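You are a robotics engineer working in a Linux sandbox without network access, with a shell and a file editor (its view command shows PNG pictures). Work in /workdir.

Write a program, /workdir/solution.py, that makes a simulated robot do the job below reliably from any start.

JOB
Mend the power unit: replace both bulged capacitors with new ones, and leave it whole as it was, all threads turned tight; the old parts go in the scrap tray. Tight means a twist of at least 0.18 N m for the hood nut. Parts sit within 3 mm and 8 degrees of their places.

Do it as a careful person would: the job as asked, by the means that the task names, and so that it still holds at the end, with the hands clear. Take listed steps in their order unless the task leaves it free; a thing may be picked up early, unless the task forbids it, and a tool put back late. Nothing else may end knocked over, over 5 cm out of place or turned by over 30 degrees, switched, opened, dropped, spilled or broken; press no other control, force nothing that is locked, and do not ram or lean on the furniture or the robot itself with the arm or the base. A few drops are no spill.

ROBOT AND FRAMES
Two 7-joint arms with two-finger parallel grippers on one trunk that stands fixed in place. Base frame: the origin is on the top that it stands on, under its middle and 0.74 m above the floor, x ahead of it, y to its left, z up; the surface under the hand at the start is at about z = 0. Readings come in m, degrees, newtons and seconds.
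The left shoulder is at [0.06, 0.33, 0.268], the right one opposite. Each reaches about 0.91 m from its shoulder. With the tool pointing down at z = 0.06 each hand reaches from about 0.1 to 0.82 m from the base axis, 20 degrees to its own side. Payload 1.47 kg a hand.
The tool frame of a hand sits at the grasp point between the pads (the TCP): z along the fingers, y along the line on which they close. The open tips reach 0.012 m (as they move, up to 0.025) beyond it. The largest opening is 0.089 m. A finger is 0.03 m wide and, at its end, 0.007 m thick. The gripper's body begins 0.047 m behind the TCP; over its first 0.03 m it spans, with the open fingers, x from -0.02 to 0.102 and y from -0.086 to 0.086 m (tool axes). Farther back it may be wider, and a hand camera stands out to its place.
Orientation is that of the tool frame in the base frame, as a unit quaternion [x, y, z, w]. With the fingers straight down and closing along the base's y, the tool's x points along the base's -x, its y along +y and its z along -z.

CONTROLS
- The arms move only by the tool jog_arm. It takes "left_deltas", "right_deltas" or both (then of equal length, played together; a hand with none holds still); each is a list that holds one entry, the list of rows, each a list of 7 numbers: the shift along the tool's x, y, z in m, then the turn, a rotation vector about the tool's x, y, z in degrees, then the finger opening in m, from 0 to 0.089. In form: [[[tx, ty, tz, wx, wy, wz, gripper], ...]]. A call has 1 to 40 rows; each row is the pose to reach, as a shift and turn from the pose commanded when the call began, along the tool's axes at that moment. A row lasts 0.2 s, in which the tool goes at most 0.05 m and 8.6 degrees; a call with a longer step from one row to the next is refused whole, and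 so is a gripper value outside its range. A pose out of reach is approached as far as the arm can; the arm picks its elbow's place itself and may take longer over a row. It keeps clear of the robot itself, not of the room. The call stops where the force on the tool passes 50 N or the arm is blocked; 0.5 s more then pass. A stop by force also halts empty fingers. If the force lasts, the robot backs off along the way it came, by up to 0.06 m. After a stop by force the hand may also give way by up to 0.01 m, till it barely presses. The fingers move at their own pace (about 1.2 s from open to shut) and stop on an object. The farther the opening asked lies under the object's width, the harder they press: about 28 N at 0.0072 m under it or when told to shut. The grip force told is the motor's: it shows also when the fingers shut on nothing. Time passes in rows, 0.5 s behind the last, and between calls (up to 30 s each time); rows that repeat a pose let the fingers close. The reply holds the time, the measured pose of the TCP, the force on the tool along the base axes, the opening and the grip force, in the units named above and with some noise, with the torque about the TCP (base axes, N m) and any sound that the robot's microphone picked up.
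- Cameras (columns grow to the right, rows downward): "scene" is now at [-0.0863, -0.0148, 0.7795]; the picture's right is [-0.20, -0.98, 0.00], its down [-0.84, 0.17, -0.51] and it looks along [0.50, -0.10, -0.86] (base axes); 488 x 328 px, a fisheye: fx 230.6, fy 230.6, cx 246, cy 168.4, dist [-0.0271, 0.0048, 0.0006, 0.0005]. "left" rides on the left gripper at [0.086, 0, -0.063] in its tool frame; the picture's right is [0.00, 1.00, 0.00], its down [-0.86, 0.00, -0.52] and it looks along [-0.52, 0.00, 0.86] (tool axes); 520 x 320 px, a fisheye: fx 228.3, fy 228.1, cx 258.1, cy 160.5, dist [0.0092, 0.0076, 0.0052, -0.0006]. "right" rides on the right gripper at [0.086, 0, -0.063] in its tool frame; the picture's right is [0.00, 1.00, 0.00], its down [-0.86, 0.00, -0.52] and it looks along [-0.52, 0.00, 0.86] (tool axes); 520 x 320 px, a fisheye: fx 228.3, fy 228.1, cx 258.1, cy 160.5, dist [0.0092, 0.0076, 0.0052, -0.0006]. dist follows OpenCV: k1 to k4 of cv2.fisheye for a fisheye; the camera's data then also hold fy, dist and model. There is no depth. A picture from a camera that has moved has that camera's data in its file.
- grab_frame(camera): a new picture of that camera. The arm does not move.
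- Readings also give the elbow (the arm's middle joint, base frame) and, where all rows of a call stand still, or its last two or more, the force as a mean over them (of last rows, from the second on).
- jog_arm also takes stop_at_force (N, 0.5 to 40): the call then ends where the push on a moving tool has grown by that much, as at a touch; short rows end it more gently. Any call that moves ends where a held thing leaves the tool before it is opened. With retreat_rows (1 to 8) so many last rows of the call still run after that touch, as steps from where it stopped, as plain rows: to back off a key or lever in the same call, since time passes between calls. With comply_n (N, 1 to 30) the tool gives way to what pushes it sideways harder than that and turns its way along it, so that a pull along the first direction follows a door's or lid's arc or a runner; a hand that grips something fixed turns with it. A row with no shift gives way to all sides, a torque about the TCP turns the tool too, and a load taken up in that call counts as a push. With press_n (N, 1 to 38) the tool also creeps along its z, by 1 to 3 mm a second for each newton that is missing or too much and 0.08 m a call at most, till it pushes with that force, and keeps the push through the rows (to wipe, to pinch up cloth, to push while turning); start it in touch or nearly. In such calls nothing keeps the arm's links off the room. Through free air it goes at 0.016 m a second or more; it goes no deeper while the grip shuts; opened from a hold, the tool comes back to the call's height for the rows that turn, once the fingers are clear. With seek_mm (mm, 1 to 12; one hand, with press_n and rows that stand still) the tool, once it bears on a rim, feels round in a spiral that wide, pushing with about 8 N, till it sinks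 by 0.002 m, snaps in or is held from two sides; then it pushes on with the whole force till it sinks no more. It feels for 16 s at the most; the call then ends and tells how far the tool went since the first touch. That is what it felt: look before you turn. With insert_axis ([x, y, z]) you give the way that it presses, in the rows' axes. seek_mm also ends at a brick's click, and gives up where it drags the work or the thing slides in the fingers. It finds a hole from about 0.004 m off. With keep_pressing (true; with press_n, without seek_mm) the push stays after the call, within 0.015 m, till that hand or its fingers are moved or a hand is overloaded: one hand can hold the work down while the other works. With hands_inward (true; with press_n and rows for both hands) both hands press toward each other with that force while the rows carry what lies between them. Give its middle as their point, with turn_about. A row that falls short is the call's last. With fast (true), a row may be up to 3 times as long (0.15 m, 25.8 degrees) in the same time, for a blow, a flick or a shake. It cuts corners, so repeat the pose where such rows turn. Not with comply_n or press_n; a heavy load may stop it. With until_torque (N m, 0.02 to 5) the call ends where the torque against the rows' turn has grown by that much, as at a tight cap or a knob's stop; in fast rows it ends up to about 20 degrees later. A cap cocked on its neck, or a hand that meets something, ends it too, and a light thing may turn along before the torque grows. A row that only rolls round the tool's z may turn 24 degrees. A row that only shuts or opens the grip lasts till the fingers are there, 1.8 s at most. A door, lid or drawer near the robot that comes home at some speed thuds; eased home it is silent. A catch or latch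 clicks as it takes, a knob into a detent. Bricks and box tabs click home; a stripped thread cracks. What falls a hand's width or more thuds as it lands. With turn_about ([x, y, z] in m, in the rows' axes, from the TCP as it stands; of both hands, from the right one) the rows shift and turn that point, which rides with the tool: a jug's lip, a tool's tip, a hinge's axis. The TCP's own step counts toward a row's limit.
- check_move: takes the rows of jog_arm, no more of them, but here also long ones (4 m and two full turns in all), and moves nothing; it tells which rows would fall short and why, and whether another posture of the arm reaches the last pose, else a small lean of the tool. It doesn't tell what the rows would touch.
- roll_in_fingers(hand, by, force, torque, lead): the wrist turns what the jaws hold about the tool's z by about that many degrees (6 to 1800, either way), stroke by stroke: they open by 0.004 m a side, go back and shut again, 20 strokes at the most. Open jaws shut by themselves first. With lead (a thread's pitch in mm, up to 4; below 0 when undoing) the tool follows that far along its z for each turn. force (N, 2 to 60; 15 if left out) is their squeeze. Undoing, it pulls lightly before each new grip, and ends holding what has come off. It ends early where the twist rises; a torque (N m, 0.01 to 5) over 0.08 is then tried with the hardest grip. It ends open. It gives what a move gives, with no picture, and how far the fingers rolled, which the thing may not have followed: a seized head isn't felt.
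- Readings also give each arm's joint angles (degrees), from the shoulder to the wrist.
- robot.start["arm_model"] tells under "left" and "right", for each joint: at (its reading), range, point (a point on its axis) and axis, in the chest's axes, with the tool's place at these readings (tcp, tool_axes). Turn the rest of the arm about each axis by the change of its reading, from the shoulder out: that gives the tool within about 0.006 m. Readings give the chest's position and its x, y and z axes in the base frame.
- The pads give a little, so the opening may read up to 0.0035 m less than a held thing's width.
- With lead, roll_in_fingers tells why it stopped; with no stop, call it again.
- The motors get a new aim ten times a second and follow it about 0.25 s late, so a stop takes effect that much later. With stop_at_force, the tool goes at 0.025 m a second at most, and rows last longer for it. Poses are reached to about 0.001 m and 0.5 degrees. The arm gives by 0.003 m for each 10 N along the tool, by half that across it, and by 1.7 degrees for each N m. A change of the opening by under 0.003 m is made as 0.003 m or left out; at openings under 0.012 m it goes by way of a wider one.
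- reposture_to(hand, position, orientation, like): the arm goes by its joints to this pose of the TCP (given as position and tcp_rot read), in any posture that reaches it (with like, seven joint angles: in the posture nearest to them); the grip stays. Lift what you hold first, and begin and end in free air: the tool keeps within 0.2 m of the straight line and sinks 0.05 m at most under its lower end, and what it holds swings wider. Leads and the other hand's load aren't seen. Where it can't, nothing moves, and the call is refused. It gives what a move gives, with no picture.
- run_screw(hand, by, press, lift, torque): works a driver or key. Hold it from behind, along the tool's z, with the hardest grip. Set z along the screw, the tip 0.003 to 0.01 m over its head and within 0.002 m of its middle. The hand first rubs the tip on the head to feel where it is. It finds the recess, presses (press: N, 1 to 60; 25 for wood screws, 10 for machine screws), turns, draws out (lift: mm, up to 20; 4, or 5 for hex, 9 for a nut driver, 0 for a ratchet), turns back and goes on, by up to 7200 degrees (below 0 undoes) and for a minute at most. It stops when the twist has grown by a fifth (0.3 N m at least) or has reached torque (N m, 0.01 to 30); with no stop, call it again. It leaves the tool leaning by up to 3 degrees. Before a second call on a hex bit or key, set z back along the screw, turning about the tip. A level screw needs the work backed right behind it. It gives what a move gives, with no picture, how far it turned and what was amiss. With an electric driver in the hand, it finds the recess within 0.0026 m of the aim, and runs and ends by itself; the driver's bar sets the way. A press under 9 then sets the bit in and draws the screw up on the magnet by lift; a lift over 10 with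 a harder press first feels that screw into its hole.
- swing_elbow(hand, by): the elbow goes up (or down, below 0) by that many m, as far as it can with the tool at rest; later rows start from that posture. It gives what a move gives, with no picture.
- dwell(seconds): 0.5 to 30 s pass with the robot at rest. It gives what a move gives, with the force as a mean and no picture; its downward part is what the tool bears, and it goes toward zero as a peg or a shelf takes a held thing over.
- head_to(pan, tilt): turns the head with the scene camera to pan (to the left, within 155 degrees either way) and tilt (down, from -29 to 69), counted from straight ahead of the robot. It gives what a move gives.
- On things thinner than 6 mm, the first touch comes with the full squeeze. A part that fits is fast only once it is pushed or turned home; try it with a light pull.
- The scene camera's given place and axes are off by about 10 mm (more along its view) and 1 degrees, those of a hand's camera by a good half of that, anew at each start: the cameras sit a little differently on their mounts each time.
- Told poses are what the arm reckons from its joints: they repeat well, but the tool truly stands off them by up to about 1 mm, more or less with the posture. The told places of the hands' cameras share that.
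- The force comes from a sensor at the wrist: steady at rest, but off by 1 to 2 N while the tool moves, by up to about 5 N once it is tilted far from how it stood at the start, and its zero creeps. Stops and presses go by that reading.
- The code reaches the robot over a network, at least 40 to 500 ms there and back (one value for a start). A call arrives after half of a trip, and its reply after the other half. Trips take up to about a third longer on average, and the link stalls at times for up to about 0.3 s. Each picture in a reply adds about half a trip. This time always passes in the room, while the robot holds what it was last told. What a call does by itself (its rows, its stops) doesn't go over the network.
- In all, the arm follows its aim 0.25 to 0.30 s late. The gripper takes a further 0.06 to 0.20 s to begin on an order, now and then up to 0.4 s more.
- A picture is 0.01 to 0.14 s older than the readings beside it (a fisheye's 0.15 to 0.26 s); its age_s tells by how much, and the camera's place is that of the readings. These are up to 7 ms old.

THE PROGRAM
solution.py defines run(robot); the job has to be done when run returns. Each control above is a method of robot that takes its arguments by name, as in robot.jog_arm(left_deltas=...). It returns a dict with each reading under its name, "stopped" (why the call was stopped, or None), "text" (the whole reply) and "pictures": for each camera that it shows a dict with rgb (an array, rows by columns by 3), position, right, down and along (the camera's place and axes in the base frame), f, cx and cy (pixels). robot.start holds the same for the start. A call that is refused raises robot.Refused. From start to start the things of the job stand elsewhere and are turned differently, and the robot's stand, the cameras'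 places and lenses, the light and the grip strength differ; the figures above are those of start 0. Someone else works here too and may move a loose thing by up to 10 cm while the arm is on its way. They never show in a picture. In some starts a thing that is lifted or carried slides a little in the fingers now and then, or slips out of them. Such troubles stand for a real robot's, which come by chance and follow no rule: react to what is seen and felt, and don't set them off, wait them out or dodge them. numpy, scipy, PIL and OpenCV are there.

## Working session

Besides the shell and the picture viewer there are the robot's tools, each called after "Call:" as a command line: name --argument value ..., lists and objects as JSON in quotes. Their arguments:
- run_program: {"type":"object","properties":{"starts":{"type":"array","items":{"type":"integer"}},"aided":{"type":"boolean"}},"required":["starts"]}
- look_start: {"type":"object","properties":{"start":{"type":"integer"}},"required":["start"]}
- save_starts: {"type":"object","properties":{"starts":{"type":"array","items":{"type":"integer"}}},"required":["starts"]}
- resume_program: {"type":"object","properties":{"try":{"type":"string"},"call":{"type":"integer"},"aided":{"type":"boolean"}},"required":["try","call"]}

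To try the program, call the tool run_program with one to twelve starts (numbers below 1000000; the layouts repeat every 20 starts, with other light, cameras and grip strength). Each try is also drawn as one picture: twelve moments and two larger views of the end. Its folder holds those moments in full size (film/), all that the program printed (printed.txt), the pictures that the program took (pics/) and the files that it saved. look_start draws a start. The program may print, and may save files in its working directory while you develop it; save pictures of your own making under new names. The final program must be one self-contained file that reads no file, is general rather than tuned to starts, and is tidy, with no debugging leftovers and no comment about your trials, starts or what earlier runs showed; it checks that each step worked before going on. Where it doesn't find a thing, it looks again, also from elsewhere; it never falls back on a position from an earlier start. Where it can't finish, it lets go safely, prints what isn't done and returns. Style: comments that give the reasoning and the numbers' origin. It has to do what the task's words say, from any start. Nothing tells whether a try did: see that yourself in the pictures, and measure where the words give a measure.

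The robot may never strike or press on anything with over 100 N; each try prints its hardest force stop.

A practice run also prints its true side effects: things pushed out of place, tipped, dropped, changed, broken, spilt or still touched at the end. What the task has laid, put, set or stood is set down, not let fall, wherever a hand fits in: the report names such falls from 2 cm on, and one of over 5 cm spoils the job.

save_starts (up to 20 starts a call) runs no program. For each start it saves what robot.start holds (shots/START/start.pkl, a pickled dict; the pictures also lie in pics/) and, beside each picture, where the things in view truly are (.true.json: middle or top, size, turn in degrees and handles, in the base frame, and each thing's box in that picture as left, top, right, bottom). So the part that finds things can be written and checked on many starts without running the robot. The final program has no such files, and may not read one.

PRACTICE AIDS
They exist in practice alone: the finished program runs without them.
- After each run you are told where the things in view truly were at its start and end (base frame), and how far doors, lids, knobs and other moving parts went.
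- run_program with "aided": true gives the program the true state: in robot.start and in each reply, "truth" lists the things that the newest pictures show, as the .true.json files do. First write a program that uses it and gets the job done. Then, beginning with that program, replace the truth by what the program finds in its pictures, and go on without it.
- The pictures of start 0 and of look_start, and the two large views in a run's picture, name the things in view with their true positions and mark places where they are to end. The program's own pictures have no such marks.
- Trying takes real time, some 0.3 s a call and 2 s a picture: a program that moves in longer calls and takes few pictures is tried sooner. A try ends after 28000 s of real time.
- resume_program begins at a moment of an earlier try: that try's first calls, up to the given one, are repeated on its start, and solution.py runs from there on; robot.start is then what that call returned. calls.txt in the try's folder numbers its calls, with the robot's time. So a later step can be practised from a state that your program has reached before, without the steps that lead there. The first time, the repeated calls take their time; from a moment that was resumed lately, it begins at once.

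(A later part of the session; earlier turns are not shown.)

```bash
cd /workdir; cp -r src src_bak10; sed -n 1,260p src/s2_vision.py
```

```text
# ---------------------------------------------------------------------------- shapes
# A shape lists the edges that an eye at a given place sees of a part, as short pieces in the
# part's own frame.  Seen from the eye, each piece has the higher "tone" on its left; the tone
# is a mix of red, green and blue that sets the part off from what lies round it.

Shape = namedtuple('Shape', 'edges tone size')
PALE, WARM, RED = (0.3, 0.4, 0.3), (0.7, 0.6, -1.0), (1.2, -1.2, 0.0)


def chop(corners, step, closed=True):
    """The line through the corners, cut into pieces no longer than step."""
    corners = np.asarray(corners, float)
    starts, ends = (corners, np.roll(corners, -1, 0)) if closed else (corners[:-1], corners[1:])
    counts = np.maximum(np.ceil(np.linalg.norm(ends - starts, axis=1) / step), 1).astype(int)
    side = np.repeat(np.arange(len(starts)), counts)
    index = np.arange(len(side)) - np.repeat(np.cumsum(counts) - counts, counts)
    shares = (index[:, None] + [0, 1]) / counts[side, None]
    return starts[side, None] + shares[..., None] * (ends - starts)[side, None]


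def circle(radius, z, y=0.0, count=24):
    angles = np.arange(count) * 2 * np.pi / count
    return np.column_stack([radius * np.cos(angles), y + radius * np.sin(angles), np.full(count, z)])


def rectangle(half_x, half_y, z, x=0.0, y=0.0):
    return np.array([[x + half_x, y + half_y, z], [x - half_x, y + half_y, z],
                     [x - half_x, y - half_y, z], [x + half_x, y - half_y, z]])


def lattice(half_x, half_y):
    x, y = np.meshgrid(np.arange(-half_x, half_x, 0.002), np.arange(-half_y, half_y, 0.002))
    return np.dstack([x, y, 0 * x])


def silhouette(top, depth, eye, step):
    """Outline, as the eye sees it, of the convex prism that reaches depth below the face top."""
    corners = np.vstack([top, top - [0, 0, depth]])
    ahead = corners.mean(0) - eye
    across = np.cross(ahead, np.eye(3)[np.argmin(np.abs(ahead))])
    seen = (corners - eye) @ np.column_stack([across, np.cross(across, ahead), ahead])
    flat = (seen[:, :2] / seen[:, 2:] * 1000).astype(np.float32)
    return chop(corners[cv2.convexHull(flat, returnPoints=False).ravel()], step)


def sunk(pieces):
    """The same edges with the lower tone inside: a hole, a slot or a dark body."""
    return pieces[:, ::-1]


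# Four groups of eight vent slots; the origin is the middle of the hood's top.
VENT_GROUPS = [(x, y) for x in (-0.0288, 0.0288) for y in (-0.0617, 0.0617)]
VENTS = np.vstack([sunk(chop(rectangle(0.0212, 0.0012, 0, x, y + 0.00636 * (k - 3.5)), 0.011))
                   for x, y in VENT_GROUPS for k in range(8)])


def hood_edges(eye):
    return np.vstack([VENTS, chop(rectangle(0.063, 0.114, 0), 0.012)])


def patch_edges(eye):
    """The hood in a coarse picture, where each group of vents is one dark patch."""
    patches = [sunk(chop(rectangle(0.0212, 0.0245, 0, x, y), 0.008)) for x, y in VENT_GROUPS]
    return np.vstack(patches + [silhouette(rectangle(0.063, 0.114, 0), HOOD_H, eye, 0.008)])


def base_edges(eye):
    """The open unit: the rim of its base, and the board but for the side of the heat sink."""
    return np.vstack([chop(rectangle(0.0688, 0.1217, 0), 0.005), chop(rectangle(0.058, 0.108, 0), 0.005, closed=False)])


def bar_outline(eye):
    return silhouette(rectangle(0.008, 0.107, 0), BAR_H, eye, 0.004)


def bar_ends(eye):
    """Only they tell its place lengthwise."""
    outline = bar_outline(eye)
    return outline[np.ptp(outline[:, :, 1], axis=1) < 0.001]


def bar_edges(eye):
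    parts = [bar_outline(eye)] + [bar_ends(eye)] * 2
    for y in STUDS:
        # One sees through a hole between the near half of its top rim and the far half of
        # its lower rim, but only when looking down steeply.
        towards = eye - [0, y, 0]
        if np.hypot(*towards[:2]) < 0.6 * towards[2]:
            for z, side in ((0, 1), (-BAR_H, -1)):
                rim = chop(circle(0.004, z, y, 16), 0.004)
                parts.append(sunk(rim[side * (rim.mean(1) - [0, y, z]) @ towards > 0]))
    return np.vstack(parts)


def nut_edges(eye):
    """The origin is the middle of its top.  The collar shows only from the side."""
    disc = silhouette(circle(0.0136, 0), DISC_H, eye, 0.004)            # over the knurl
    if eye[2] > 0.4 * np.linalg.norm(eye):
        return np.vstack([disc, sunk(chop(circle(0.003, 0, count=8), 0.004))])
    collar = silhouette(circle(0.007, -DISC_H), NUT_H - DISC_H, eye, 0.004)
    return np.vstack([disc, collar[collar[:, :, 2].mean(1) < -DISC_H - 0.001]])


def hole_edges(eye):
    return sunk(chop(circle(0.00825, 0, count=16), 0.004))


def holder_edges(eye):
    body = silhouette(rectangle(0.018, 0.053, 0), HOLDER_Z - MAT_Z, eye, 0.004)
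    return np.vstack([body] + [hole_edges(eye) + [0, y, 0] for y in HOLES])


def tray_edges(eye):
    rim = np.vstack([circle(0.010, 0, count=12) + corner for corner in rectangle(0.038, 0.055, 0)])
    return silhouette(rim, TRAY_Z - MAT_Z, eye, 0.006)


def cap_marks(eye):
    """The pale stripe (towards x) and the bare top (towards z); the origin is the body's middle."""
    angles = np.radians(np.linspace(-STRIPE, STRIPE, 5))
    arc = np.column_stack([CAP_R * np.cos(angles), CAP_R * np.sin(angles), np.full(5, 0.0012 - CAP_H / 2)])
    stripe = chop(np.vstack([arc, arc[::-1] * [1, 1, -1]]), 0.004)
    middles = stripe.mean(1)
    sight = (eye - middles) / np.linalg.norm(eye - middles, axis=1, keepdims=True)
    parts = [stripe[(middles * sight)[:, :2].sum(1) > 0.2 * CAP_R]]
    if eye[2] - CAP_H / 2 > 0.35 * np.linalg.norm(eye):
        parts.append(chop(circle(0.01065, CAP_H / 2), 0.004))
    return np.vstack(parts)


def cap_edges(eye):
    body = sunk(silhouette(circle(0.0123, CAP_H / 2), CAP_H, eye, 0.004))
    middles = body.mean(1)
    on_stripe = np.abs(heading(middles.T)) < STRIPE + 10
    return np.vstack([body[~on_stripe], cap_marks(eye)])


HOOD = Shape(hood_edges, PALE, 0.135)
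PATCHES = Shape(patch_edges, PALE, 0.170)
BASE = Shape(base_edges, WARM, 0.145)
BAR = Shape(bar_edges, RED, 0.128)
BAR_ENDS = Shape(bar_ends, RED, 0.128)
NUT = Shape(nut_edges, WARM, 0.028)
HOLDER = Shape(holder_edges, WARM, 0.088)       # with what may stand in it
HOLE = Shape(hole_edges, WARM, 0.012)
TRAY = Shape(tray_edges, WARM, 0.100)
CAP = Shape(cap_edges, PALE, 0.040)
HELD_CAP = Shape(cap_marks, PALE, 0.040)       # the dark fingers hide the body's outline


def lying(towards, roll=0):
    """A capacitor on its side, its top pointing to the given heading; stripe up at roll 0."""
    return turn('z', towards + 180) @ turn('y', -90) @ turn('z', roll)


# ---------------------------------------------------------------------------- seeing

Match = namedtuple('Match', 'pose quality evidence')
FAINT = 0.04                     # tone step per pixel, over brightness, that is half an edge


def best_of(matches):
    return max(matches, key=lambda match: match.evidence)


def preferring(likely, other):
    """The match that is likely beforehand, unless the other fits clearly better."""
    return other if other.quality > likely.quality + 0.1 else likely


def sample(image, pixels):
    """Values of the image between its pixels; it is drawn out past its border, which so is no edge."""
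    flat = np.asarray(pixels, np.float32).reshape(-1, pixels.shape[-2], 2)
    values = cv2.remap(image, flat, None, cv2.INTER_CUBIC, borderMode=cv2.BORDER_REPLICATE)
    return values.reshape(pixels.shape[:-1] + image.shape[2:])


def slopes(rgb, tone):
    """Gradient of a tone, relative to the brightness there so that shade does not matter."""
    smooth = cv2.GaussianBlur(rgb, (0, 0), 0.7)
    plane = smooth @ np.float32(tone)
    light = cv2.GaussianBlur(rgb.max(2), (0, 0), 3) + 12
    return np.dstack([cv2.Sobel(plane, cv2.CV_32F, 1, 0), cv2.Sobel(plane, cv2.CV_32F, 0, 1)]) / (8 * light[..., None])


def saturate(gradient):
    """Keeps an edge's direction and caps its strength, so that no one edge outvotes the rest."""
    return gradient / np.sqrt((gradient ** 2).sum(-1, keepdims=True) + FAINT ** 2)


class View:
    """One picture of the hand's fisheye camera, with the tool's pose when it was taken."""

    def __init__(self, picture, tool, mount, opening):
        self.lens, self.rgb = picture, picture['rgb'].astype(np.float32)
        self.tool, self.eye, self.opening = tool, tool @ mount, opening
        self.gradients = {}

    def pixels(self, points):
        ray = self.eye.local(points)
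        radius = np.hypot(ray[..., 0], ray[..., 1]) + 1e-12
        angle = np.arctan2(radius, ray[..., 2])
        scale = angle * np.polyval([*self.lens['dist'][::-1], 1], angle ** 2) / radius
        return ray[..., :2] * scale[..., None] * [self.lens['f'], self.lens['fy']] + [self.lens['cx'], self.lens['cy']]

    def shows(self, points):
        """Which points are in the picture and not behind a finger."""
        pixels = self.pixels(points)
        seen = np.all((pixels > 4) & (pixels < np.subtract(self.rgb.shape[1::-1], 5)), -1)
        eye = self.tool.local(self.eye.p)
        sight = self.tool.local(points) - eye
        for x in (0.015, 0.005, -0.005, -0.015):                        # slices through the fingers
            share = (x - eye[0]) / np.minimum(sight[..., 0], -1e-9)
            beside = np.abs(eye[1] + share * sight[..., 1]) - self.opening / 2
            up = REACH_OF_TIPS - eye[2] - share * sight[..., 2]
            seen &= (share > 1) | (up < -0.002) | (beside < -0.001) | (beside > finger_thickness(up, x) + 0.002)
        return seen

    def colours(self, points):
        return sample(self.rgb, self.pixels(points))

    def gradient(self, tone):
        if tone not in self.gradients:
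            self.gradients[tone] = slopes(self.rgb, tone)
        return self.gradients[tone]

    def coarse(self):
        """At a quarter of the size, so that a search is quicker and a fit reaches further."""
        lens = {**self.lens, **{key: self.lens[key] / 4 for key in ('f', 'fy')},
                **{key: (self.lens[key] - 1.5) / 4 for key in ('cx', 'cy')},
                'rgb': cv2.resize(self.rgb, None, fx=0.25, fy=0.25, interpolation=cv2.INTER_AREA)}
        return View(lens, self.tool, self.tool.inverse() @ self.eye, self.opening)

    def plan(self, centre, half, step):
        """The level plane through centre as seen from above: x to the right, y upward."""
        offsets = np.arange(-half, half + 1) * step
        x, y = np.meshgrid(offsets, -offsets)
        return self.colours(centre + np.dstack([x, y, 0 * x]))


def left_normals(ends):
    """Normals, as long as the pieces, of pieces given in picture coordinates (rows downward)."""
    run = ends[:, 1] - ends[:, 0]
    return np.column_stack([run[:, 1], -run[:, 0]])


def search(view, shape, centre, reach, turns):
    """Slides the shape's edges over the level plane through centre, in each of the turns.

    Returns the placements within reach of centre that beat their neighbours, best first."""
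    height = view.eye.p[2] - centre[2]
    step = np.linalg.norm(view.eye.p - centre) / view.lens['f']         # about one pixel
    half, slide = int(shape.size / step), int(reach / step) + 1
    field = saturate(slopes(view.plan(centre, half + slide, step), shape.tone))
    field = cv2.GaussianBlur(field, (0, 0), 0.8)
    scores, lengths = [], []
    for R in turns:
        pose = Pose(centre, R)
        rays = pose(shape.edges(pose.local(view.eye.p))) - view.eye.p
        ends = (view.eye.p + rays * height / -rays[..., 2:] - centre)[..., :2] * [1, -1] / step
```

```bash
cd /workdir; sed -n 260,520p src/s2_vision.py
```

```text
        ends = (view.eye.p + rays * height / -rays[..., 2:] - centre)[..., :2] * [1, -1] / step
        normals = left_normals(ends)
        cells = np.clip(np.rint(ends.mean(1)).astype(int) + half, 0, 2 * half)
        kernel = np.zeros((2 * half + 1, 2 * half + 1, 2), np.float32)
        np.add.at(kernel, (cells[:, 1], cells[:, 0]), normals)
        lengths.append(np.linalg.norm(normals, axis=1).sum() + 1e-9)
        # Turns show different amounts of edge: prefer the one that explains the most of them.
        scores.append(cv2.matchTemplate(field, kernel, cv2.TM_CCORR) - np.float32(0.25 * lengths[-1]))
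    best, which = np.max(scores, 0), np.argmax(scores, 0)
    rows, columns = np.nonzero(best == cv2.dilate(best, np.ones((int(0.02 / step) | 1,) * 2)))
    peaks = sorted(zip(best[rows, columns], rows, columns), reverse=True)[:4]
    return [Match(Pose(centre + np.array([column - slide, slide - row, 0]) * step, turns[which[row, column]]),
                  score / lengths[which[row, column]] + 0.25, score) for score, row, column in peaks]


def trace(view, shape, pose, reach):
    """For each piece of edge in view, finds the steepest step of tone within reach (pixels).

    Returns the pieces' middles (own frame), normals and lengths (pixels), where along the
    normal the step lies, and how well the picture agrees with the edge as it is placed now."""
    pieces = shape.edges(pose.local(view.eye.p))
    pieces = pieces[view.shows(pose(pieces.mean(1)))]
    if not len(pieces):
        return None
    middles = pieces.mean(1)
    normals = left_normals(view.pixels(pose(pieces)))
    lengths = np.linalg.norm(normals, axis=1) + 1e-9
    normals /= lengths[:, None]
    offsets = np.arange(-reach, reach + 0.01, 0.125)
    spots = view.pixels(pose(middles))[:, None] + offsets[:, None] * normals[:, None]
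    gradient = sample(view.gradient(shape.tone), spots)
    steepness = np.einsum('ijk,ik->ij', gradient, normals)
    peak = steepness.argmax(1)
    rows = np.arange(len(peak))
    agreement = np.einsum('ijk,ik->ij', saturate(gradient), normals)
    found = np.clip(agreement[rows, peak], 0, 1) * (peak > 0) * (peak < len(offsets) - 1)
    goals = (spots[rows, peak] * normals).sum(1)
    return middles, normals, lengths, goals, found, agreement[:, len(offsets) // 2]


def fit(views, shape, guess, shift=0.01, rise=0.0, tilt=0.0, spin=20.0):
    """Moves the guess until the shape's edges lie on those of the pictures.

    shift, rise, tilt and spin (about the part's own z) say how far the guess may be off."""
    slack = np.maximum([shift, shift, rise, tilt, tilt, spin], 1e-7)
    step = np.zeros(6)
    for reach in (3.0, 2.0, 1.5, 1.5):
        traces = [(view, trace(view, shape, guess.nudged(step * slack), reach)) for view in views]
        traces = [(view, found) for view, found in traces if found]

        def misfit(step):
            pose = guess.nudged(step * slack)
            return np.concatenate([step] + [((view.pixels(pose(middles)) * normals).sum(1) - goals) * found
                                            * np.sqrt(np.minimum(lengths, 6) / 2)
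                                            for view, (middles, normals, lengths, goals, found, _) in traces])

        step = least_squares(misfit, step, loss='soft_l1', f_scale=0.5, max_nfev=6).x
    pose = guess.nudged(step * slack)
    traces = [found for found in (trace(view, shape, pose, 0.125) for view in views) if found]
    lengths = np.concatenate([[0]] + [found[2] for found in traces])
    agreement = np.concatenate([[0]] + [found[5] for found in traces])
    whole = sum(np.linalg.norm(left_normals(view.pixels(pose(shape.edges(pose.local(view.eye.p))))), axis=1).sum()
                for view in views)
    # Edges outside the picture count half against the match, so that a sliver cannot pass.
    quality = lengths @ agreement / max((lengths.sum() + whole) / 2, 1)
    return Match(pose, quality, lengths @ (agreement - 0.4))


def refine(view, shape, guess):
    """Fits a shape that is expected within 12 mm and 8 degrees of the guess, at its height."""
    turns = [guess.R @ turn('z', angle) for angle in range(-8, 9, 2)]
    return fit([view], shape, search(view, shape, guess.p, 0.012, turns)[0].pose)


def triangulate(views, shape, guess):
    """Fits a shape to several views, its height being unsure along the first one's line of sight."""
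    sight = (guess.p - views[0].eye.p) / (guess.p[2] - views[0].eye.p[2])
    return best_of(fit(views, shape, Pose(guess.p + rise * sight, guess.R), rise=0.004) for rise in np.linspace(-0.008, 0.008, 5))


def aslant(views, shape, guess):
    """Fits a fallen nut or bar that may rest on other things, its height and slope being unknown."""
    if shape is NUT:
        groups = [[np.eye(3)]] + [[turn('z', yaw) @ turn('y', angle)] for angle in (25, 55, 90) for yaw in range(0, 360, 40)]
    else:
        groups = [[turn('z', guess.yaw + yaw) @ turn('x', angle) for yaw in range(-12, 13, 3)] for angle in range(-24, 25, 6)]
    sight = (guess.p - views[0].eye.p) / (guess.p[2] - views[0].eye.p[2])
    return best_of(fit(views, shape, search(views[0], shape, guess.p + rise * sight, 0.02, turns)[0].pose, rise=0.01, tilt=8)
                   for rise in np.arange(-0.048, 0.049, 0.008) if abs(rise) < shape.size for turns in groups)


def hood_aslant(view, guess):
    """The like for the hood, which is large enough to tell its height and slope in one view."""
    small, turns = view.coarse(), [turn('z', guess.yaw + yaw) for yaw in range(-42, 43, 6)]
    slopes = [turn('x', pitch) @ turn('y', roll) for pitch in range(-24, 25, 8) for roll in range(-36, 37, 12)]
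    for reach in (0.08, 0.03):                                          # its look changes from place to place
        rough = [search(small, PATCHES, at_height(guess.p, z), reach, [R @ slope for R in turns])[0]
                 for z in np.arange(0.06, 0.15, 0.014) for slope in slopes]
        rough.sort(key=lambda match: -match.quality)
        guess = max((fit([small], PATCHES, match.pose, rise=0.02, tilt=10) for match in rough[:12]), key=lambda match: match.quality).pose
        turns = [turn('z', guess.yaw + yaw) for yaw in (-4, 0, 4)]
    return fit([view], HOOD, guess, rise=0.01, tilt=4)


def scan(view, shape, centre, span, turns):
    """Rough placements within span of centre, best first.

    A part with some height looks different from place to place, so the area goes by tiles."""
    count = int(np.ceil(span / (1.2 * shape.size)))
    offsets = (np.arange(count) * 2 + 1 - count) * span / count
    tiles = [centre + [x, y, 0] for x in offsets for y in offsets]
    return sorted((match for tile in tiles if view.shows(tile + rectangle(*[span / count / 2] * 2, 0)).any()
                   for match in search(view, shape, tile, span / count, turns)), key=lambda match: -match.evidence)


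def pins_show(views, cap, end):
    """How clearly thin bright lines stand out beyond one end (-1 or 1) of a lying capacitor.

    Blue is used because the pins are bright in it and the wood and the tray are not."""
    clearest = 0.0
    for view in views:
        if end * cap.local(view.eye.p)[2] < -0.045:                     # the body hides that end
            continue
        side = np.cross(cap.R[:, 2], view.eye.p - cap.p)
        side /= np.linalg.norm(side)
        beyond = end * (CAP_H / 2 + np.linspace(0.002, 0.006, 5))
        points = cap.p + beyond[:, None, None] * cap.R[:, 2] + np.linspace(-0.009, 0.009, 37)[:, None] * side
        profile = view.colours(points)[..., 2].mean(0, keepdims=True)
        lines = cv2.morphologyEx(profile, cv2.MORPH_TOPHAT, np.ones((1, 9)))
        clearest = max(clearest, lines.max() / (profile.mean() + 12))
    return clearest


def collar_shows(view, nut):
    """How sharply, in a slanting view, a collar breaks the smooth face that a flat nut turns up."""
    face = nut(np.vstack([circle(radius, 0) for radius in (0.006, 0.007, 0.008, 0.009)]))
    steep = np.linalg.norm(sample(view.gradient(WARM), view.pixels(face)), axis=-1)
    return np.percentile(steep, 85) / FAINT


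def warm_shares(views, points, normals):
    """Of a surface, where it faces an eye: the share that has a warm colour, and that is brown.

    Light from the wood or the tray warms pale things too, but leaves more green in them."""
    seen = []
    for view in views:
        sight = view.eye.p - points
        facing = (sight * normals).sum(1) > 0.4 * np.linalg.norm(sight, axis=1)
        seen.append(view.colours(points)[facing & view.shows(points)])
    red, green, blue = np.vstack(seen).T
    warm = red > 1.8 * blue + 8
    return np.array([warm.sum(), (warm & (green < 0.66 * red)).sum()]) / max(len(warm), 1)


def stained(views, cap):
    """Share of a capacitor's top that is stained from leaking: 0.6 if it is bulged, else none."""
    top = np.vstack([circle(radius, CAP_H / 2) for radius in (0.003, 0.005, 0.007, 0.0085)])
    return warm_shares(views, cap(top), cap.R[:, 2])[0]


def looks_bulged(views, cap):
    """By all of it, whichever end is its top; None if it has too much of the wood's or tray's colour.

    A bulged one is brown by 0.09 to 0.35, a new one by 0.02 at most."""
    side = np.vstack([circle(CAP_R, z) for z in np.linspace(-0.018, 0.018, 13)])
    ends = np.vstack([circle(radius, end * CAP_H / 2) for radius in (0.004, 0.008) for end in (-1, 1)])
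    normals = np.vstack([side * [1, 1, 0] / CAP_R, np.sign(ends * [0, 0, 1])])
    warm, brown = warm_shares(views, cap(np.vstack([side, ends])), normals @ cap.R.T)
    bulged = bool(brown > 0.05)
    return bulged if warm < (0.5 if bulged else 0.25) else None


def stripe_heading(views, cap):
    """Which way a standing capacitor's stripe faces; if no view shows it, away from them all."""
    ring = circle(CAP_R, 0, count=120)
    skin = cap.p + ring + np.linspace(-0.012, 0.012, 5)[:, None, None] * cap.R[:, 2]
    votes = np.zeros(len(ring))
    for view in views:
        sight = view.eye.p - skin
        facing = view.shows(skin) & ((sight * ring).sum(-1) > 0.15 * CAP_R * np.linalg.norm(sight, axis=-1))
        if facing.any():
            # The stripe is over twice as bright as the body, which is most of what is seen.
            bright = view.colours(skin).min(-1)
            votes += (facing * np.clip(bright / (np.percentile(bright[facing], 25) + 5) - 1.5, -0.5, 0.5)).sum(0)
    angles = heading(ring.T)
    gaps = np.abs(wrap(angles[:, None] - angles))
    return angles[np.argmax(((gaps < STRIPE) + 0.02 * (1 - gaps / 180)) @ votes)]


def covered(view, place, half_x, half_y):
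    """Share of a rectangle on the tray's floor where something hides its yellow."""
    red, green, blue = view.colours(place(lattice(half_x, half_y))).T
    return np.mean(np.minimum(red, 1.25 * green) < 2 * blue + 8)


def plain(view, place, half_x, half_y):
    """Whether the picture shows a level rectangle whole and without a sharp edge in it."""
    points = place(lattice(half_x, half_y))
    if not view.shows(points).all():
        return False
    steep = [np.linalg.norm(sample(view.gradient(tone), view.pixels(points)), axis=-1) for tone in (PALE, WARM)]
    return np.count_nonzero(np.maximum(*steep) > 1.5 * FAINT) < 5


def camera_pose(picture):
    u, _, vt = np.linalg.svd(np.column_stack([picture['right'], picture['down'], picture['along']]))
    return Pose(picture['position'], u @ vt)


def told_seat(tools, cameras):
    """Where the told camera sits on the told tool, and the offset between the two kinds of reading.

    The offset, about 1 mm, stays put in the base frame; so turning the hand tells the two apart."""
    terms = np.vstack([np.hstack([tool.R, np.eye(3, 2)]) for tool in tools])
    x = np.linalg.lstsq(terms, np.concatenate([camera.p - tool.p for tool, camera in zip(tools, cameras)]), rcond=None)[0]
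    R = Rotation.from_matrix([tool.R.T @ camera.R for tool, camera in zip(tools, cameras)]).mean().as_matrix()
    return Pose(x[:3], R), Pose([*x[3:], 0])


def calibrate(views, mount, hood):
    """The camera's true seat on the hand and the hood's pose, from several views of the hood.

    The told seat is off by some millimetres, more than a pin's or a stud's play.  The hood's
    vents make a sharp pattern, and only the true seat lets all views agree on where it is."""
    marks = rectangle(0.05, 0.085, 0)
    for doubt in (0.02, 0.01, 0.0):                                     # of the camera's height
        views = [View(view.lens, view.tool, mount, view.opening) for view in views]
        seen = []
        for view in views:
            rough = [search(view, HOOD, hood.p + [0, 0, rise], 0.025, [hood.R @ turn('z', a) for a in (-2, 0, 2)])[0]
                     for rise in np.arange(-doubt, doubt + 0.001, 0.01)]
            match = best_of(fit([view], HOOD, guess.pose, rise=0.02, tilt=3) for guess in rough)
            if match.quality > 0.4:
                seen.append((view, view.pixels(match.pose(marks))))
        if len(seen) < 4:
            return mount, hood, np.inf

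        def solution(x):
            return mount.nudged(x[:6] * np.repeat([0.001, 1], 3)), hood.nudged([x[6] / 1000, x[7] / 1000, 0, 0, 0, x[8]])

        def misfit(x):
            seat, place = solution(x)
            for view, _ in seen:
                view.eye = view.tool @ seat
            return np.concatenate([(view.pixels(place(marks)) - pixels).ravel() for view, pixels in seen])

        result = least_squares(misfit, np.zeros(9), loss='soft_l1', f_scale=0.5)
        mount, hood = solution(result.x)
    return mount, hood, np.sqrt(np.mean(result.fun ** 2))
```

```bash
cd /workdir; cat src/s3_arm.py src/s4_hand.py
```

```text
# ---------------------------------------------------------------------------- moving

class Trouble(Exception):
    """A step did not work; it may be worth another try."""


class Dropped(Trouble):
    """What the fingers held is no longer between them."""


class FellShort(Trouble):
    """The arm does not reach the goal."""


class Moved(Trouble):
    """The unit is not where it was."""


# Where the tool is: at yaw 0 the camera is on the robot's side; a positive lean tips the camera's
# side up, a bank tips the hand sideways.  The yaw is never wrapped, for the wrist cannot turn all
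# the way round.
Stance = namedtuple('Stance', 'p yaw lean bank', defaults=(0.0, 0.0))
DOWN = np.diag([-1.0, 1.0, -1.0])
SHOULDERS = {'left': np.array([0.06, 0.33, 0.268]), 'right': np.array([0.06, -0.33, 0.268])}
WRIST_RANGE = 150.0              # of the last joint's 175: nearer its end the elbow swings away


def tool_pose(stance):
    return Pose(stance.p, turn('ZYX', stance[1:]) @ DOWN)


def stance_of(tool, near_yaw):
    yaw, lean, bank = Rotation.from_matrix(tool.R @ DOWN).as_euler('ZYX', degrees=True)
    return Stance(tool.p, near_yaw + wrap(yaw - near_yaw), lean, bank)


def tilted(*stances):
    return any(stance.lean or stance.bank for stance in stances)


def raised(stance, by):
    return stance._replace(p=stance.p + [0, 0, by])


def backed(stance, by):
    """Along the fingers."""
    return stance._replace(p=tool_pose(stance)([0, 0, -by]))


def angle_between(a, b):
    """At the most, on the way from one stance to the other."""
    return np.hypot(abs(a.yaw - b.yaw) + abs(a.bank - b.bank), a.lean - b.lean)


def between(a, b, share):
    return Stance(*(u + share * (v - u) for u, v in zip(a, b)))


class Arm:
    """One arm, moved along straight lines between stances."""

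    def __init__(self, robot, side):
        self.robot, self.side = robot, side
        self.shoulder = SHOULDERS[side]
        self.heard = ''          # the sounds since this was last emptied
        self.read(robot.start)
        # Yaws are counted so that the wrist is in the middle with the camera away from the shoulder.
        self.aim = Stance(*stance_of(self.pose, self.joints[6] + heading(self.pose.p - self.shoulder) + 180)[:2])
        self.opening = min(self.width, 0.089)
        self.holding = None      # width of the thing in the fingers

    def read(self, reply):
        def reading(name):
            return np.array(reply[f'{self.side}_{name}'], float)

        self.pose = Pose(reading('position'), Rotation.from_quat(reading('tcp_rot')).as_matrix())
        self.force, self.torque = reading('contact_force'), reading('wrist_torque')
        self.width, self.joints = float(reading('gripper_width')), reading('joint angles')
        self.heard += ''.join(line for line in reply['text'].splitlines() if line.startswith('heard'))

    def middle_yaw(self, point):
        """The yaw at which the left wrist would be in the middle of its range above point."""
        swing = wrap(heading(point - self.shoulder) - heading(self.aim.p - self.shoulder))
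        return self.aim.yaw - self.joints[6] + swing

    def easy_yaw(self, point, yaw, period=360, spread=WRIST_RANGE):
        """The like of yaw that is nearest the middle of the wrist's range, or as near as it goes."""
        middle = self.middle_yaw(point)
        return middle + np.clip(wrap(yaw - middle, period), -spread, spread)

    def deltas(self, rows):
        """jog_arm's argument for (stance, opening) rows."""
        start, table = tool_pose(self.aim), []
        for stance, opening in rows:
            step = start.inverse() @ tool_pose(stance)
            spin = Rotation.from_matrix(step.R).as_rotvec(degrees=True)
            if not tilted(stance, self.aim):                            # a plain roll may pass 180
                spin = [0, 0, self.aim.yaw - stance.yaw]
            table.append([float(value) for value in (*step.p, *spin, opening)])
        return {f'{self.side}_deltas': [table]}

    def line(self, start, goal, opening, stride=0.045):
        """Rows from start to goal, each within jog_arm's limits."""
        length, angle = np.linalg.norm(goal.p - start.p), angle_between(start, goal)
        twist = 23.9 if not tilted(start, goal) and length < 1e-5 * angle else 8.4      # a plain roll may be faster
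        count = int(np.ceil(max(length / stride, angle / twist, 1) - 1e-9))
        return [(between(start, goal, k / count), opening) for k in range(1, count)] + [(goal, opening)]

    def play(self, rows, **options):
        """Runs the rows; returns whether they were stopped on the way."""
        while rows:
            # A turn with a tilt is written as one rotation vector, so it has to stay under 180.
            count = next((k for k, (stance, _) in enumerate(rows[:40])
                          if k and tilted(stance, self.aim) and angle_between(stance, self.aim) > 170), 40)
            batch, rows = rows[:count], rows[count:]
            reply = self.robot.jog_arm(**self.deltas(batch), **options)
            self.read(reply)
            if reply['stopped']:
                path = [(self.aim, self.opening)] + batch
                passed = [(between(a, b, share), opening) for (a, _), (b, opening) in zip(path, path[1:])
                          for share in np.linspace(0, 1, 21)]
                self.aim, self.opening = min(passed, key=lambda row: np.hypot(*self.error(row[0]) * [1000, 1]))
            else:
                self.aim, self.opening = batch[-1]
            if self.holding and self.opening == 0 and self.width < self.holding - 0.006:
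                self.holding = None
                raise Dropped('the part slipped out of the fingers')
            if reply['stopped']:
                return True
        return False

    def error(self, stance):
        """How far the tool is from the stance: (m, degrees)."""
        spin = Rotation.from_matrix(self.pose.R.T @ tool_pose(stance).R).magnitude()
        return np.array([np.linalg.norm(self.pose.p - stance.p), np.degrees(spin)])

    def go(self, *stances, opening=None, exact=False):
        """Through free air by way of the stances.  exact: correct even half a millimetre."""
        opening = self.opening if opening is None else opening
        goal, rows = stances[-1], []
        for start, end in zip((self.aim,) + stances, stances):
            rows += self.line(start, end, opening, 0.03 if self.holding else 0.045)
        if self.play(rows + rows[-1:]):                                 # the last row twice, to come to rest
            raise Trouble('the hand was stopped on its way')
        distance, angle = self.error(goal)
        if distance > 0.0015 or angle > 0.8:
            self.aim = stance_of(self.pose, goal.yaw)
            if distance > 0.012 or angle > 5:
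                raise FellShort('the hand fell short of its goal')
        elif exact and distance > 0.0005:
            # The joints' play adds to a short move, so only part of the error is made up.
            self.aim = goal._replace(p=goal.p + 0.6 * (self.pose.p - goal.p))
        else:
            return
        self.play(self.line(self.aim, goal, opening) + [(goal, opening)])

    def feel(self, goal, force, stride=0.005):
        """Slowly to the goal; returns whether a push of that force ended the move first."""
        return self.play(self.line(self.aim, goal, self.opening, stride), stop_at_force=force)

    def descend(self, goal, exact=False):
        """Down to where the way should be free, slowly enough to stop if it is not."""
        if self.feel(goal, 8):
            raise Trouble('something is in the way')
        if exact:
            self.go(goal, exact=True)

    def lift(self, z):
        """Straight up; returns whether the load is caught.  A pull of 13 N would tip the unit."""
        goal = self.aim._replace(p=at_height(self.aim.p, z))
        caught = self.feel(goal, 10 + np.clip(self.force[2], 0, 20))    # a push that is left eases first
        if not caught and self.error(goal)[0] > 0.0015:
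            self.go(goal)
        return caught

    def press(self, force, seconds, **options):
        """Pushes along the tool with a steady force."""
        self.play([(self.aim, self.opening)] * round(seconds / 0.2), press_n=force, **options)
        self.aim = Stance(*stance_of(self.pose, self.aim.yaw)[:2], *self.aim[2:])

    def fingers(self, opening):
        self.holding = None
        self.play([(self.aim, opening)])

    def straighten(self):
        """Puts the elbow back on top, the tool ending where it is; it may stray by some cm."""
        swing = heading(self.aim.p - self.shoulder)
        orientation = Rotation.from_matrix(tool_pose(self.aim).R).as_quat().tolist()
        joints = [-float(swing), 0, 0, 135, 0, 55, float(wrap(self.aim.yaw - swing - 180))]
        try:
            self.read(self.robot.reposture_to(hand=self.side, position=self.aim.p.tolist(), orientation=orientation, like=joints))
        except self.robot.Refused:
            print('the elbow stays as it is')

    def reaches(self, *stances):
        """Whether the arm can go by way of the stances without falling short."""
        rows = [(between(start, end, share), self.opening)
                for start, end in zip((self.aim,) + stances, stances) for share in (0.25, 0.5, 0.75, 1)]
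        return 'every row is in reach' in self.robot.check_move(**self.deltas(rows))['text']


# ---------------------------------------------------------------------------- room for the hand

# Something in the way, as an upright block: its level pose (with the height of its top) and its
# half size, to which a radius may be added all round.
Block = namedtuple('Block', 'top half_x half_y radius', defaults=(0.0,))

# What stands on the circuit board: x, y and height of the top, then the size of its block.
FIXTURES = [(0.0455, -0.045, 0.051, 0.0075, 0.035),                     # heat sink
            (0.043, 0.055, 0.051, 0.008, 0.020), (0.042, 0.054, 0.044, 0.012, 0.014),       # transformer
            (-0.046, 0.010, 0.038, 0, 0, 0.004), (-0.046, -0.080, 0.038, 0, 0, 0.004),      # small parts
            (-0.046, -0.022, 0.030, 0.004, 0.010), *[(0, y, STUD_Z, 0, 0, 0.005) for y in STUDS]]
CAP_BODY = np.vstack([circle(CAP_R, z, count=16) for z in (-CAP_H / 2, 0, CAP_H / 2)])
CAP_HULL = np.vstack([CAP_BODY, circle(0.005, -CAP_H / 2 - PIN_H, count=6)])


@lru_cache(maxsize=None)
def gripper_points(opening):
    """Points on the fingers, between them and on the gripper's body, in the tool frame."""
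    points = []
    for up in (0, 0.005, 0.010, 0.015, 0.025, 0.035, 0.045, 0.06):     # above the fingertips
        points += [[x, y, REACH_OF_TIPS - up] for x in (-0.015, -0.011, -0.007, 0, 0.007, 0.011, 0.015)
                   for y in np.linspace(-1, 1, 15) * (opening / 2 + finger_thickness(up, x))]
    wide = 0.0415 + opening / 2                                         # 0.086 when fully open
    points += [[x, y, -0.047] for x in np.linspace(-0.02, 0.102, 14) for y in np.linspace(-wide, wide, 14)]
    # Further back: the camera on one side, the motor's round housing on the other.
    points += [[x, y, z] for x in (0.11, -0.04) for y in np.linspace(-0.04, 0.04, 9) for z in (-0.077, -0.11, -0.15)]
    return np.array(points)


def clearance(points, blocks):
    """The least distance of the points from the blocks; below zero if one is inside."""
    least = np.inf
    for block in blocks:
        local = block.top.local(points)
        out = np.abs(local[:, :2]) - [block.half_x, block.half_y]
        beside = np.hypot(*np.maximum(out, 0).T) + np.minimum(out.max(1), 0) - block.radius
        least = min(least, np.maximum(beside, local[:, 2]).min())
    return least


def over(point, blocks, margin):
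    return bool(clearance(np.array([at_height(point, 0)]), blocks) < margin)


def cap_block(cap):
    """A capacitor with its pins, standing or lying."""
    middle = cap([0, 0, -PIN_H / 2])
    top = cap.p[2] + abs(cap.R[2, 2]) * CAP_H / 2 + cap.slant * CAP_R
    return Block(level(middle, top, heading(cap.R[:, 2])), max(CAP_R, cap.slant * (CAP_H + PIN_H) / 2), CAP_R)


def tray_blocks(tray):
    return [Block(tray @ Pose([side * 0.046, 0, 0]), 0.002, 0.065) for side in (-1, 1)] + \
           [Block(tray @ Pose([0, side * 0.063, 0]), 0.048, 0.002) for side in (-1, 1)]


def unit_blocks(unit, sockets):
    """The open unit: its base first, then what stands on it, with capacitors in those sockets."""
    sizes = [(0, 0, BOARD_Z - 0.002, 0.069, 0.122), *FIXTURES, *[(0, y, BOARD_Z + CAP_H, 0, 0, CAP_R) for y in sockets]]
    return [Block(unit @ Pose(size[:3]), *size[3:]) for size in sizes]


def hood_blocks(hood):
    return [Block(hood, 0.063, 0.114), Block(hood @ Pose([0, 0, HANDLE_H]), 0.008, 0.035)]


def bar_blocks(bar):
    return [Block(bar, 0.008, 0.107)]


def nut_blocks(nut):
    return [Block(Pose(nut.p + [0, 0, NUT_R * nut.slant]), 0, 0, NUT_R)]


def holder_blocks(holder):
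    return [Block(holder, 0.018, 0.053)]


def mat_block(site):
    return Block(site @ Pose([0, 0, MAT_Z]), MAT_FRONT, MAT_SIDE)


def leaflet_blocks(site):
    """It leans back by 34 degrees: three steps."""
    return [Block(site @ Pose([LEAFLET_X + back + 0.1, 0, top]), 0.1, 0.2) for back, top in ((0, 0.07), (0.045, 0.14), (0.09, 0.28))]


def stance_for(held, point, yaw, lean=None):
    """The stance at that yaw which has a held part's origin at point; without a lean, upright."""
    if lean is None:
        lean = np.degrees(np.arctan2(held.R[0, 2], -held.R[2, 2]))
        lean = lean if abs(lean) > 0.7 else 0.0
    return Stance(point - tool_pose(Stance(np.zeros(3), yaw, lean))(held.p), yaw, lean)


def yaw_in_hand(held):
    """By how much the upright part's yaw exceeds the tool's."""
    return (tool_pose(stance_for(held, np.zeros(3), 0.0)) @ held).yaw


def resting_height(cap):
    """Of a capacitor's middle over its lowest point."""
    return -(CAP_HULL @ cap.R[2]).min()


# Openings for a capacitor's 25 mm, with the hand's offset to one side: the more play the better.
CAP_OPENINGS = ((0.037, 0), (0.034, 0.0025), (0.034, -0.0025), (0.029, 0))


def side_grasps(cap, yaw, lean, shifts):
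    """(stance, opening) pairs that take a lying capacitor across its body, the roomiest first.

    The lowest corner of the fingertips stays 1.5 mm above what the capacitor lies on."""
    tool = tool_pose(Stance(np.zeros(3), yaw, lean)).R
    floor = cap.p[2] - CAP_R * cap.slant - abs(cap.R[2, 2]) * CAP_H / 2
    lowest = floor + 0.0015 - REACH_OF_TIPS * tool[2, 2] + 0.015 * abs(tool[2, 0])
    for opening, aside in CAP_OPENINGS:
        for shift in shifts:
            middle = cap([0, 0, shift]) + aside * tool[:, 1]
            depth = max((middle[2] - lowest) / tool[2, 2], 0.013)
            yield Stance(middle - depth * tool[:, 2], yaw, lean), opening


def any_grasps(cap, square):
    """The like for a capacitor in any pose, even by one end or somewhat off the square yaw.

    The pads must cover 12 mm of its length; the more they do and the squarer, the better."""
    rings = cap(np.array([circle(CAP_R, z, count=16) for z in np.linspace(-CAP_H / 2, CAP_H / 2, 21)]))
    holds = []
    for yaw in square + np.array([0, 8, -8, 16, -16, 30, -30, 45, -45, 65, -65, 90]):
        for along in np.linspace(-0.024, 0.024, 9):
            for tips in np.linspace(-0.010, 0.010, 5):                  # over its middle
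                tool = tool_pose(Stance(cap.p + turn('z', yaw) @ [along, 0, tips + REACH_OF_TIPS], yaw))
                x, y, z = tool.local(rings).T
                pinched = np.count_nonzero((np.abs(x.mean(0)) < 0.015) & (z.mean(0) < REACH_OF_TIPS - 0.003))
                if pinched >= 6:
                    across = y[(np.abs(x) < 0.017) & (z < REACH_OF_TIPS)]
                    width, middle = np.ptp(across), tool([0, (across.max() + across.min()) / 2, 0])
                    holds.append((2000 * width + 100 * abs(along) - pinched, width, Stance(middle, yaw), tool.R[:, 1]))
    holds.sort(key=lambda hold: hold[0])
    return [(stance._replace(p=stance.p + aside * side), opening) for opening, aside in CAP_OPENINGS
            for _, width, stance, side in holds if width < min(opening - 2 * abs(aside) - 0.002, 2 * CAP_R + 0.006)]


def room_for(stance, opening, blocks, enough=0.003):
    """Round the hand; more than enough is no better."""
    return min(clearance(tool_pose(stance)(gripper_points(opening)), blocks), enough)


def roomiest(grasps, blocks):
    """The first of the grasps with the most room: (room, stance, opening)."""
    best = -np.inf, None, None
    for stance, opening in grasps:
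        room = room_for(stance, opening, blocks)
        if room > best[0]:
            best = room, stance, opening
        if room == 0.003:
            break
    return best


class BoardMap:
    """What one view shows of the circuit board, by square millimetres.

    strange is 1 where something grey hides it, and 0 where a known part or a finger does.  Where
    it is orange it is only slightly below 0, since a leak's stain has the same colour."""

    def __init__(self, view, unit, parts):
        self.unit, self.eye = unit, unit.local(view.eye.p)
        x, y = np.meshgrid(np.arange(-56, 57) / 1000, np.arange(-106, 107) / 1000)
        board = unit(np.dstack([x, y, 0 * x + BOARD_Z]))
        bare = view.shows(board).astype(np.float32)
        for part in parts:
            top = part.top(np.vstack([circle(part.radius + 0.001, 0, count=12) + corner
                                      for corner in rectangle(part.half_x, part.half_y, 0)]))
            bare *= 1 - self.hidden_by(np.vstack([top, top * [1, 1, 0] + [0, 0, BOARD_Z]]))
        red, _, blue = cv2.split(cv2.GaussianBlur(view.colours(board), (0, 0), 0.7))
        warmth = (red - blue) / (red + blue + 10)
        grey = np.clip(4 - 6 * warmth / np.percentile(warmth, 70), 0, 1).astype(np.float32)
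        grey = cv2.morphologyEx(grey * bare, cv2.MORPH_OPEN, np.ones((2, 2)))
        self.strange = 1.2 * grey - 0.2 * bare

    def cells(self, points):
        """Where on the board the points appear."""
        rays = self.unit.local(points) - self.eye
        return np.float32((self.eye + rays * (BOARD_Z - self.eye[2]) / rays[..., 2:])[..., :2] * 1000 + [56, 106])

    def hidden_by(self, points):
        mask = np.zeros((213, 113), np.uint8)
        cv2.fillConvexPoly(mask, np.rint(cv2.convexHull(self.cells(points)) * 16).astype(np.int32), 255, cv2.LINE_AA, 4)
        return mask / np.float32(255)


def stray_cap(views, unit, blocks):
    """The pose, clear of the unit's blocks, in which a capacitor hides most of what is strange.

    Also returns how much that is, in square millimetres a view."""
    maps = [BoardMap(view, unit, blocks[1:]) for view in views]
    spots = unit(np.concatenate([lattice(0.064, 0.114) + [0, 0, BOARD_Z + z] for z in (0.0125, 0.02, 0.028, 0.038)]))
    votes = sum(cv2.remap(cv2.GaussianBlur(m.strange, (0, 0), 8), m.cells(spots), None, cv2.INTER_LINEAR) for m in maps)
    middle = spots.reshape(-1, 3)[votes.argmax()]

    def pose(x):
        return Pose(middle + x[:3] / 1000, turn('z', 3 * x[3]) @ turn('y', 3 * x[4]))

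    def cost(x):
        # It tends to lie low, and the parts' blocks are up to 3 mm too generous.
        hull = pose(x)(CAP_HULL)
        overlap = max(BOARD_Z - hull[:, 2].min(), -0.003 - clearance(hull, blocks[1:]), 0)
        height = hull[:, 2].mean() - BOARD_Z - CAP_R
        return 5e4 * overlap + 3e3 * height - np.mean([(m.hidden_by(hull) * m.strange).sum() for m in maps])

    def descend(x):
        simplex = x + np.vstack([np.zeros(5), 4 * np.eye(5)])
        return minimize(cost, x, method='Nelder-Mead', options={'initial_simplex': simplex, 'xatol': 0.3, 'fatol': 2})

    starts = [np.array([0, 0, 0, yaw / 3, tilt / 3]) for yaw in range(0, 360, 30) for tilt in (20, 45, 70, 90, 135)]
    best = descend(min(map(descend, sorted(starts, key=cost)[:8]), key=lambda result: result.fun).x)
    return pose(best.x), -best.fun
```

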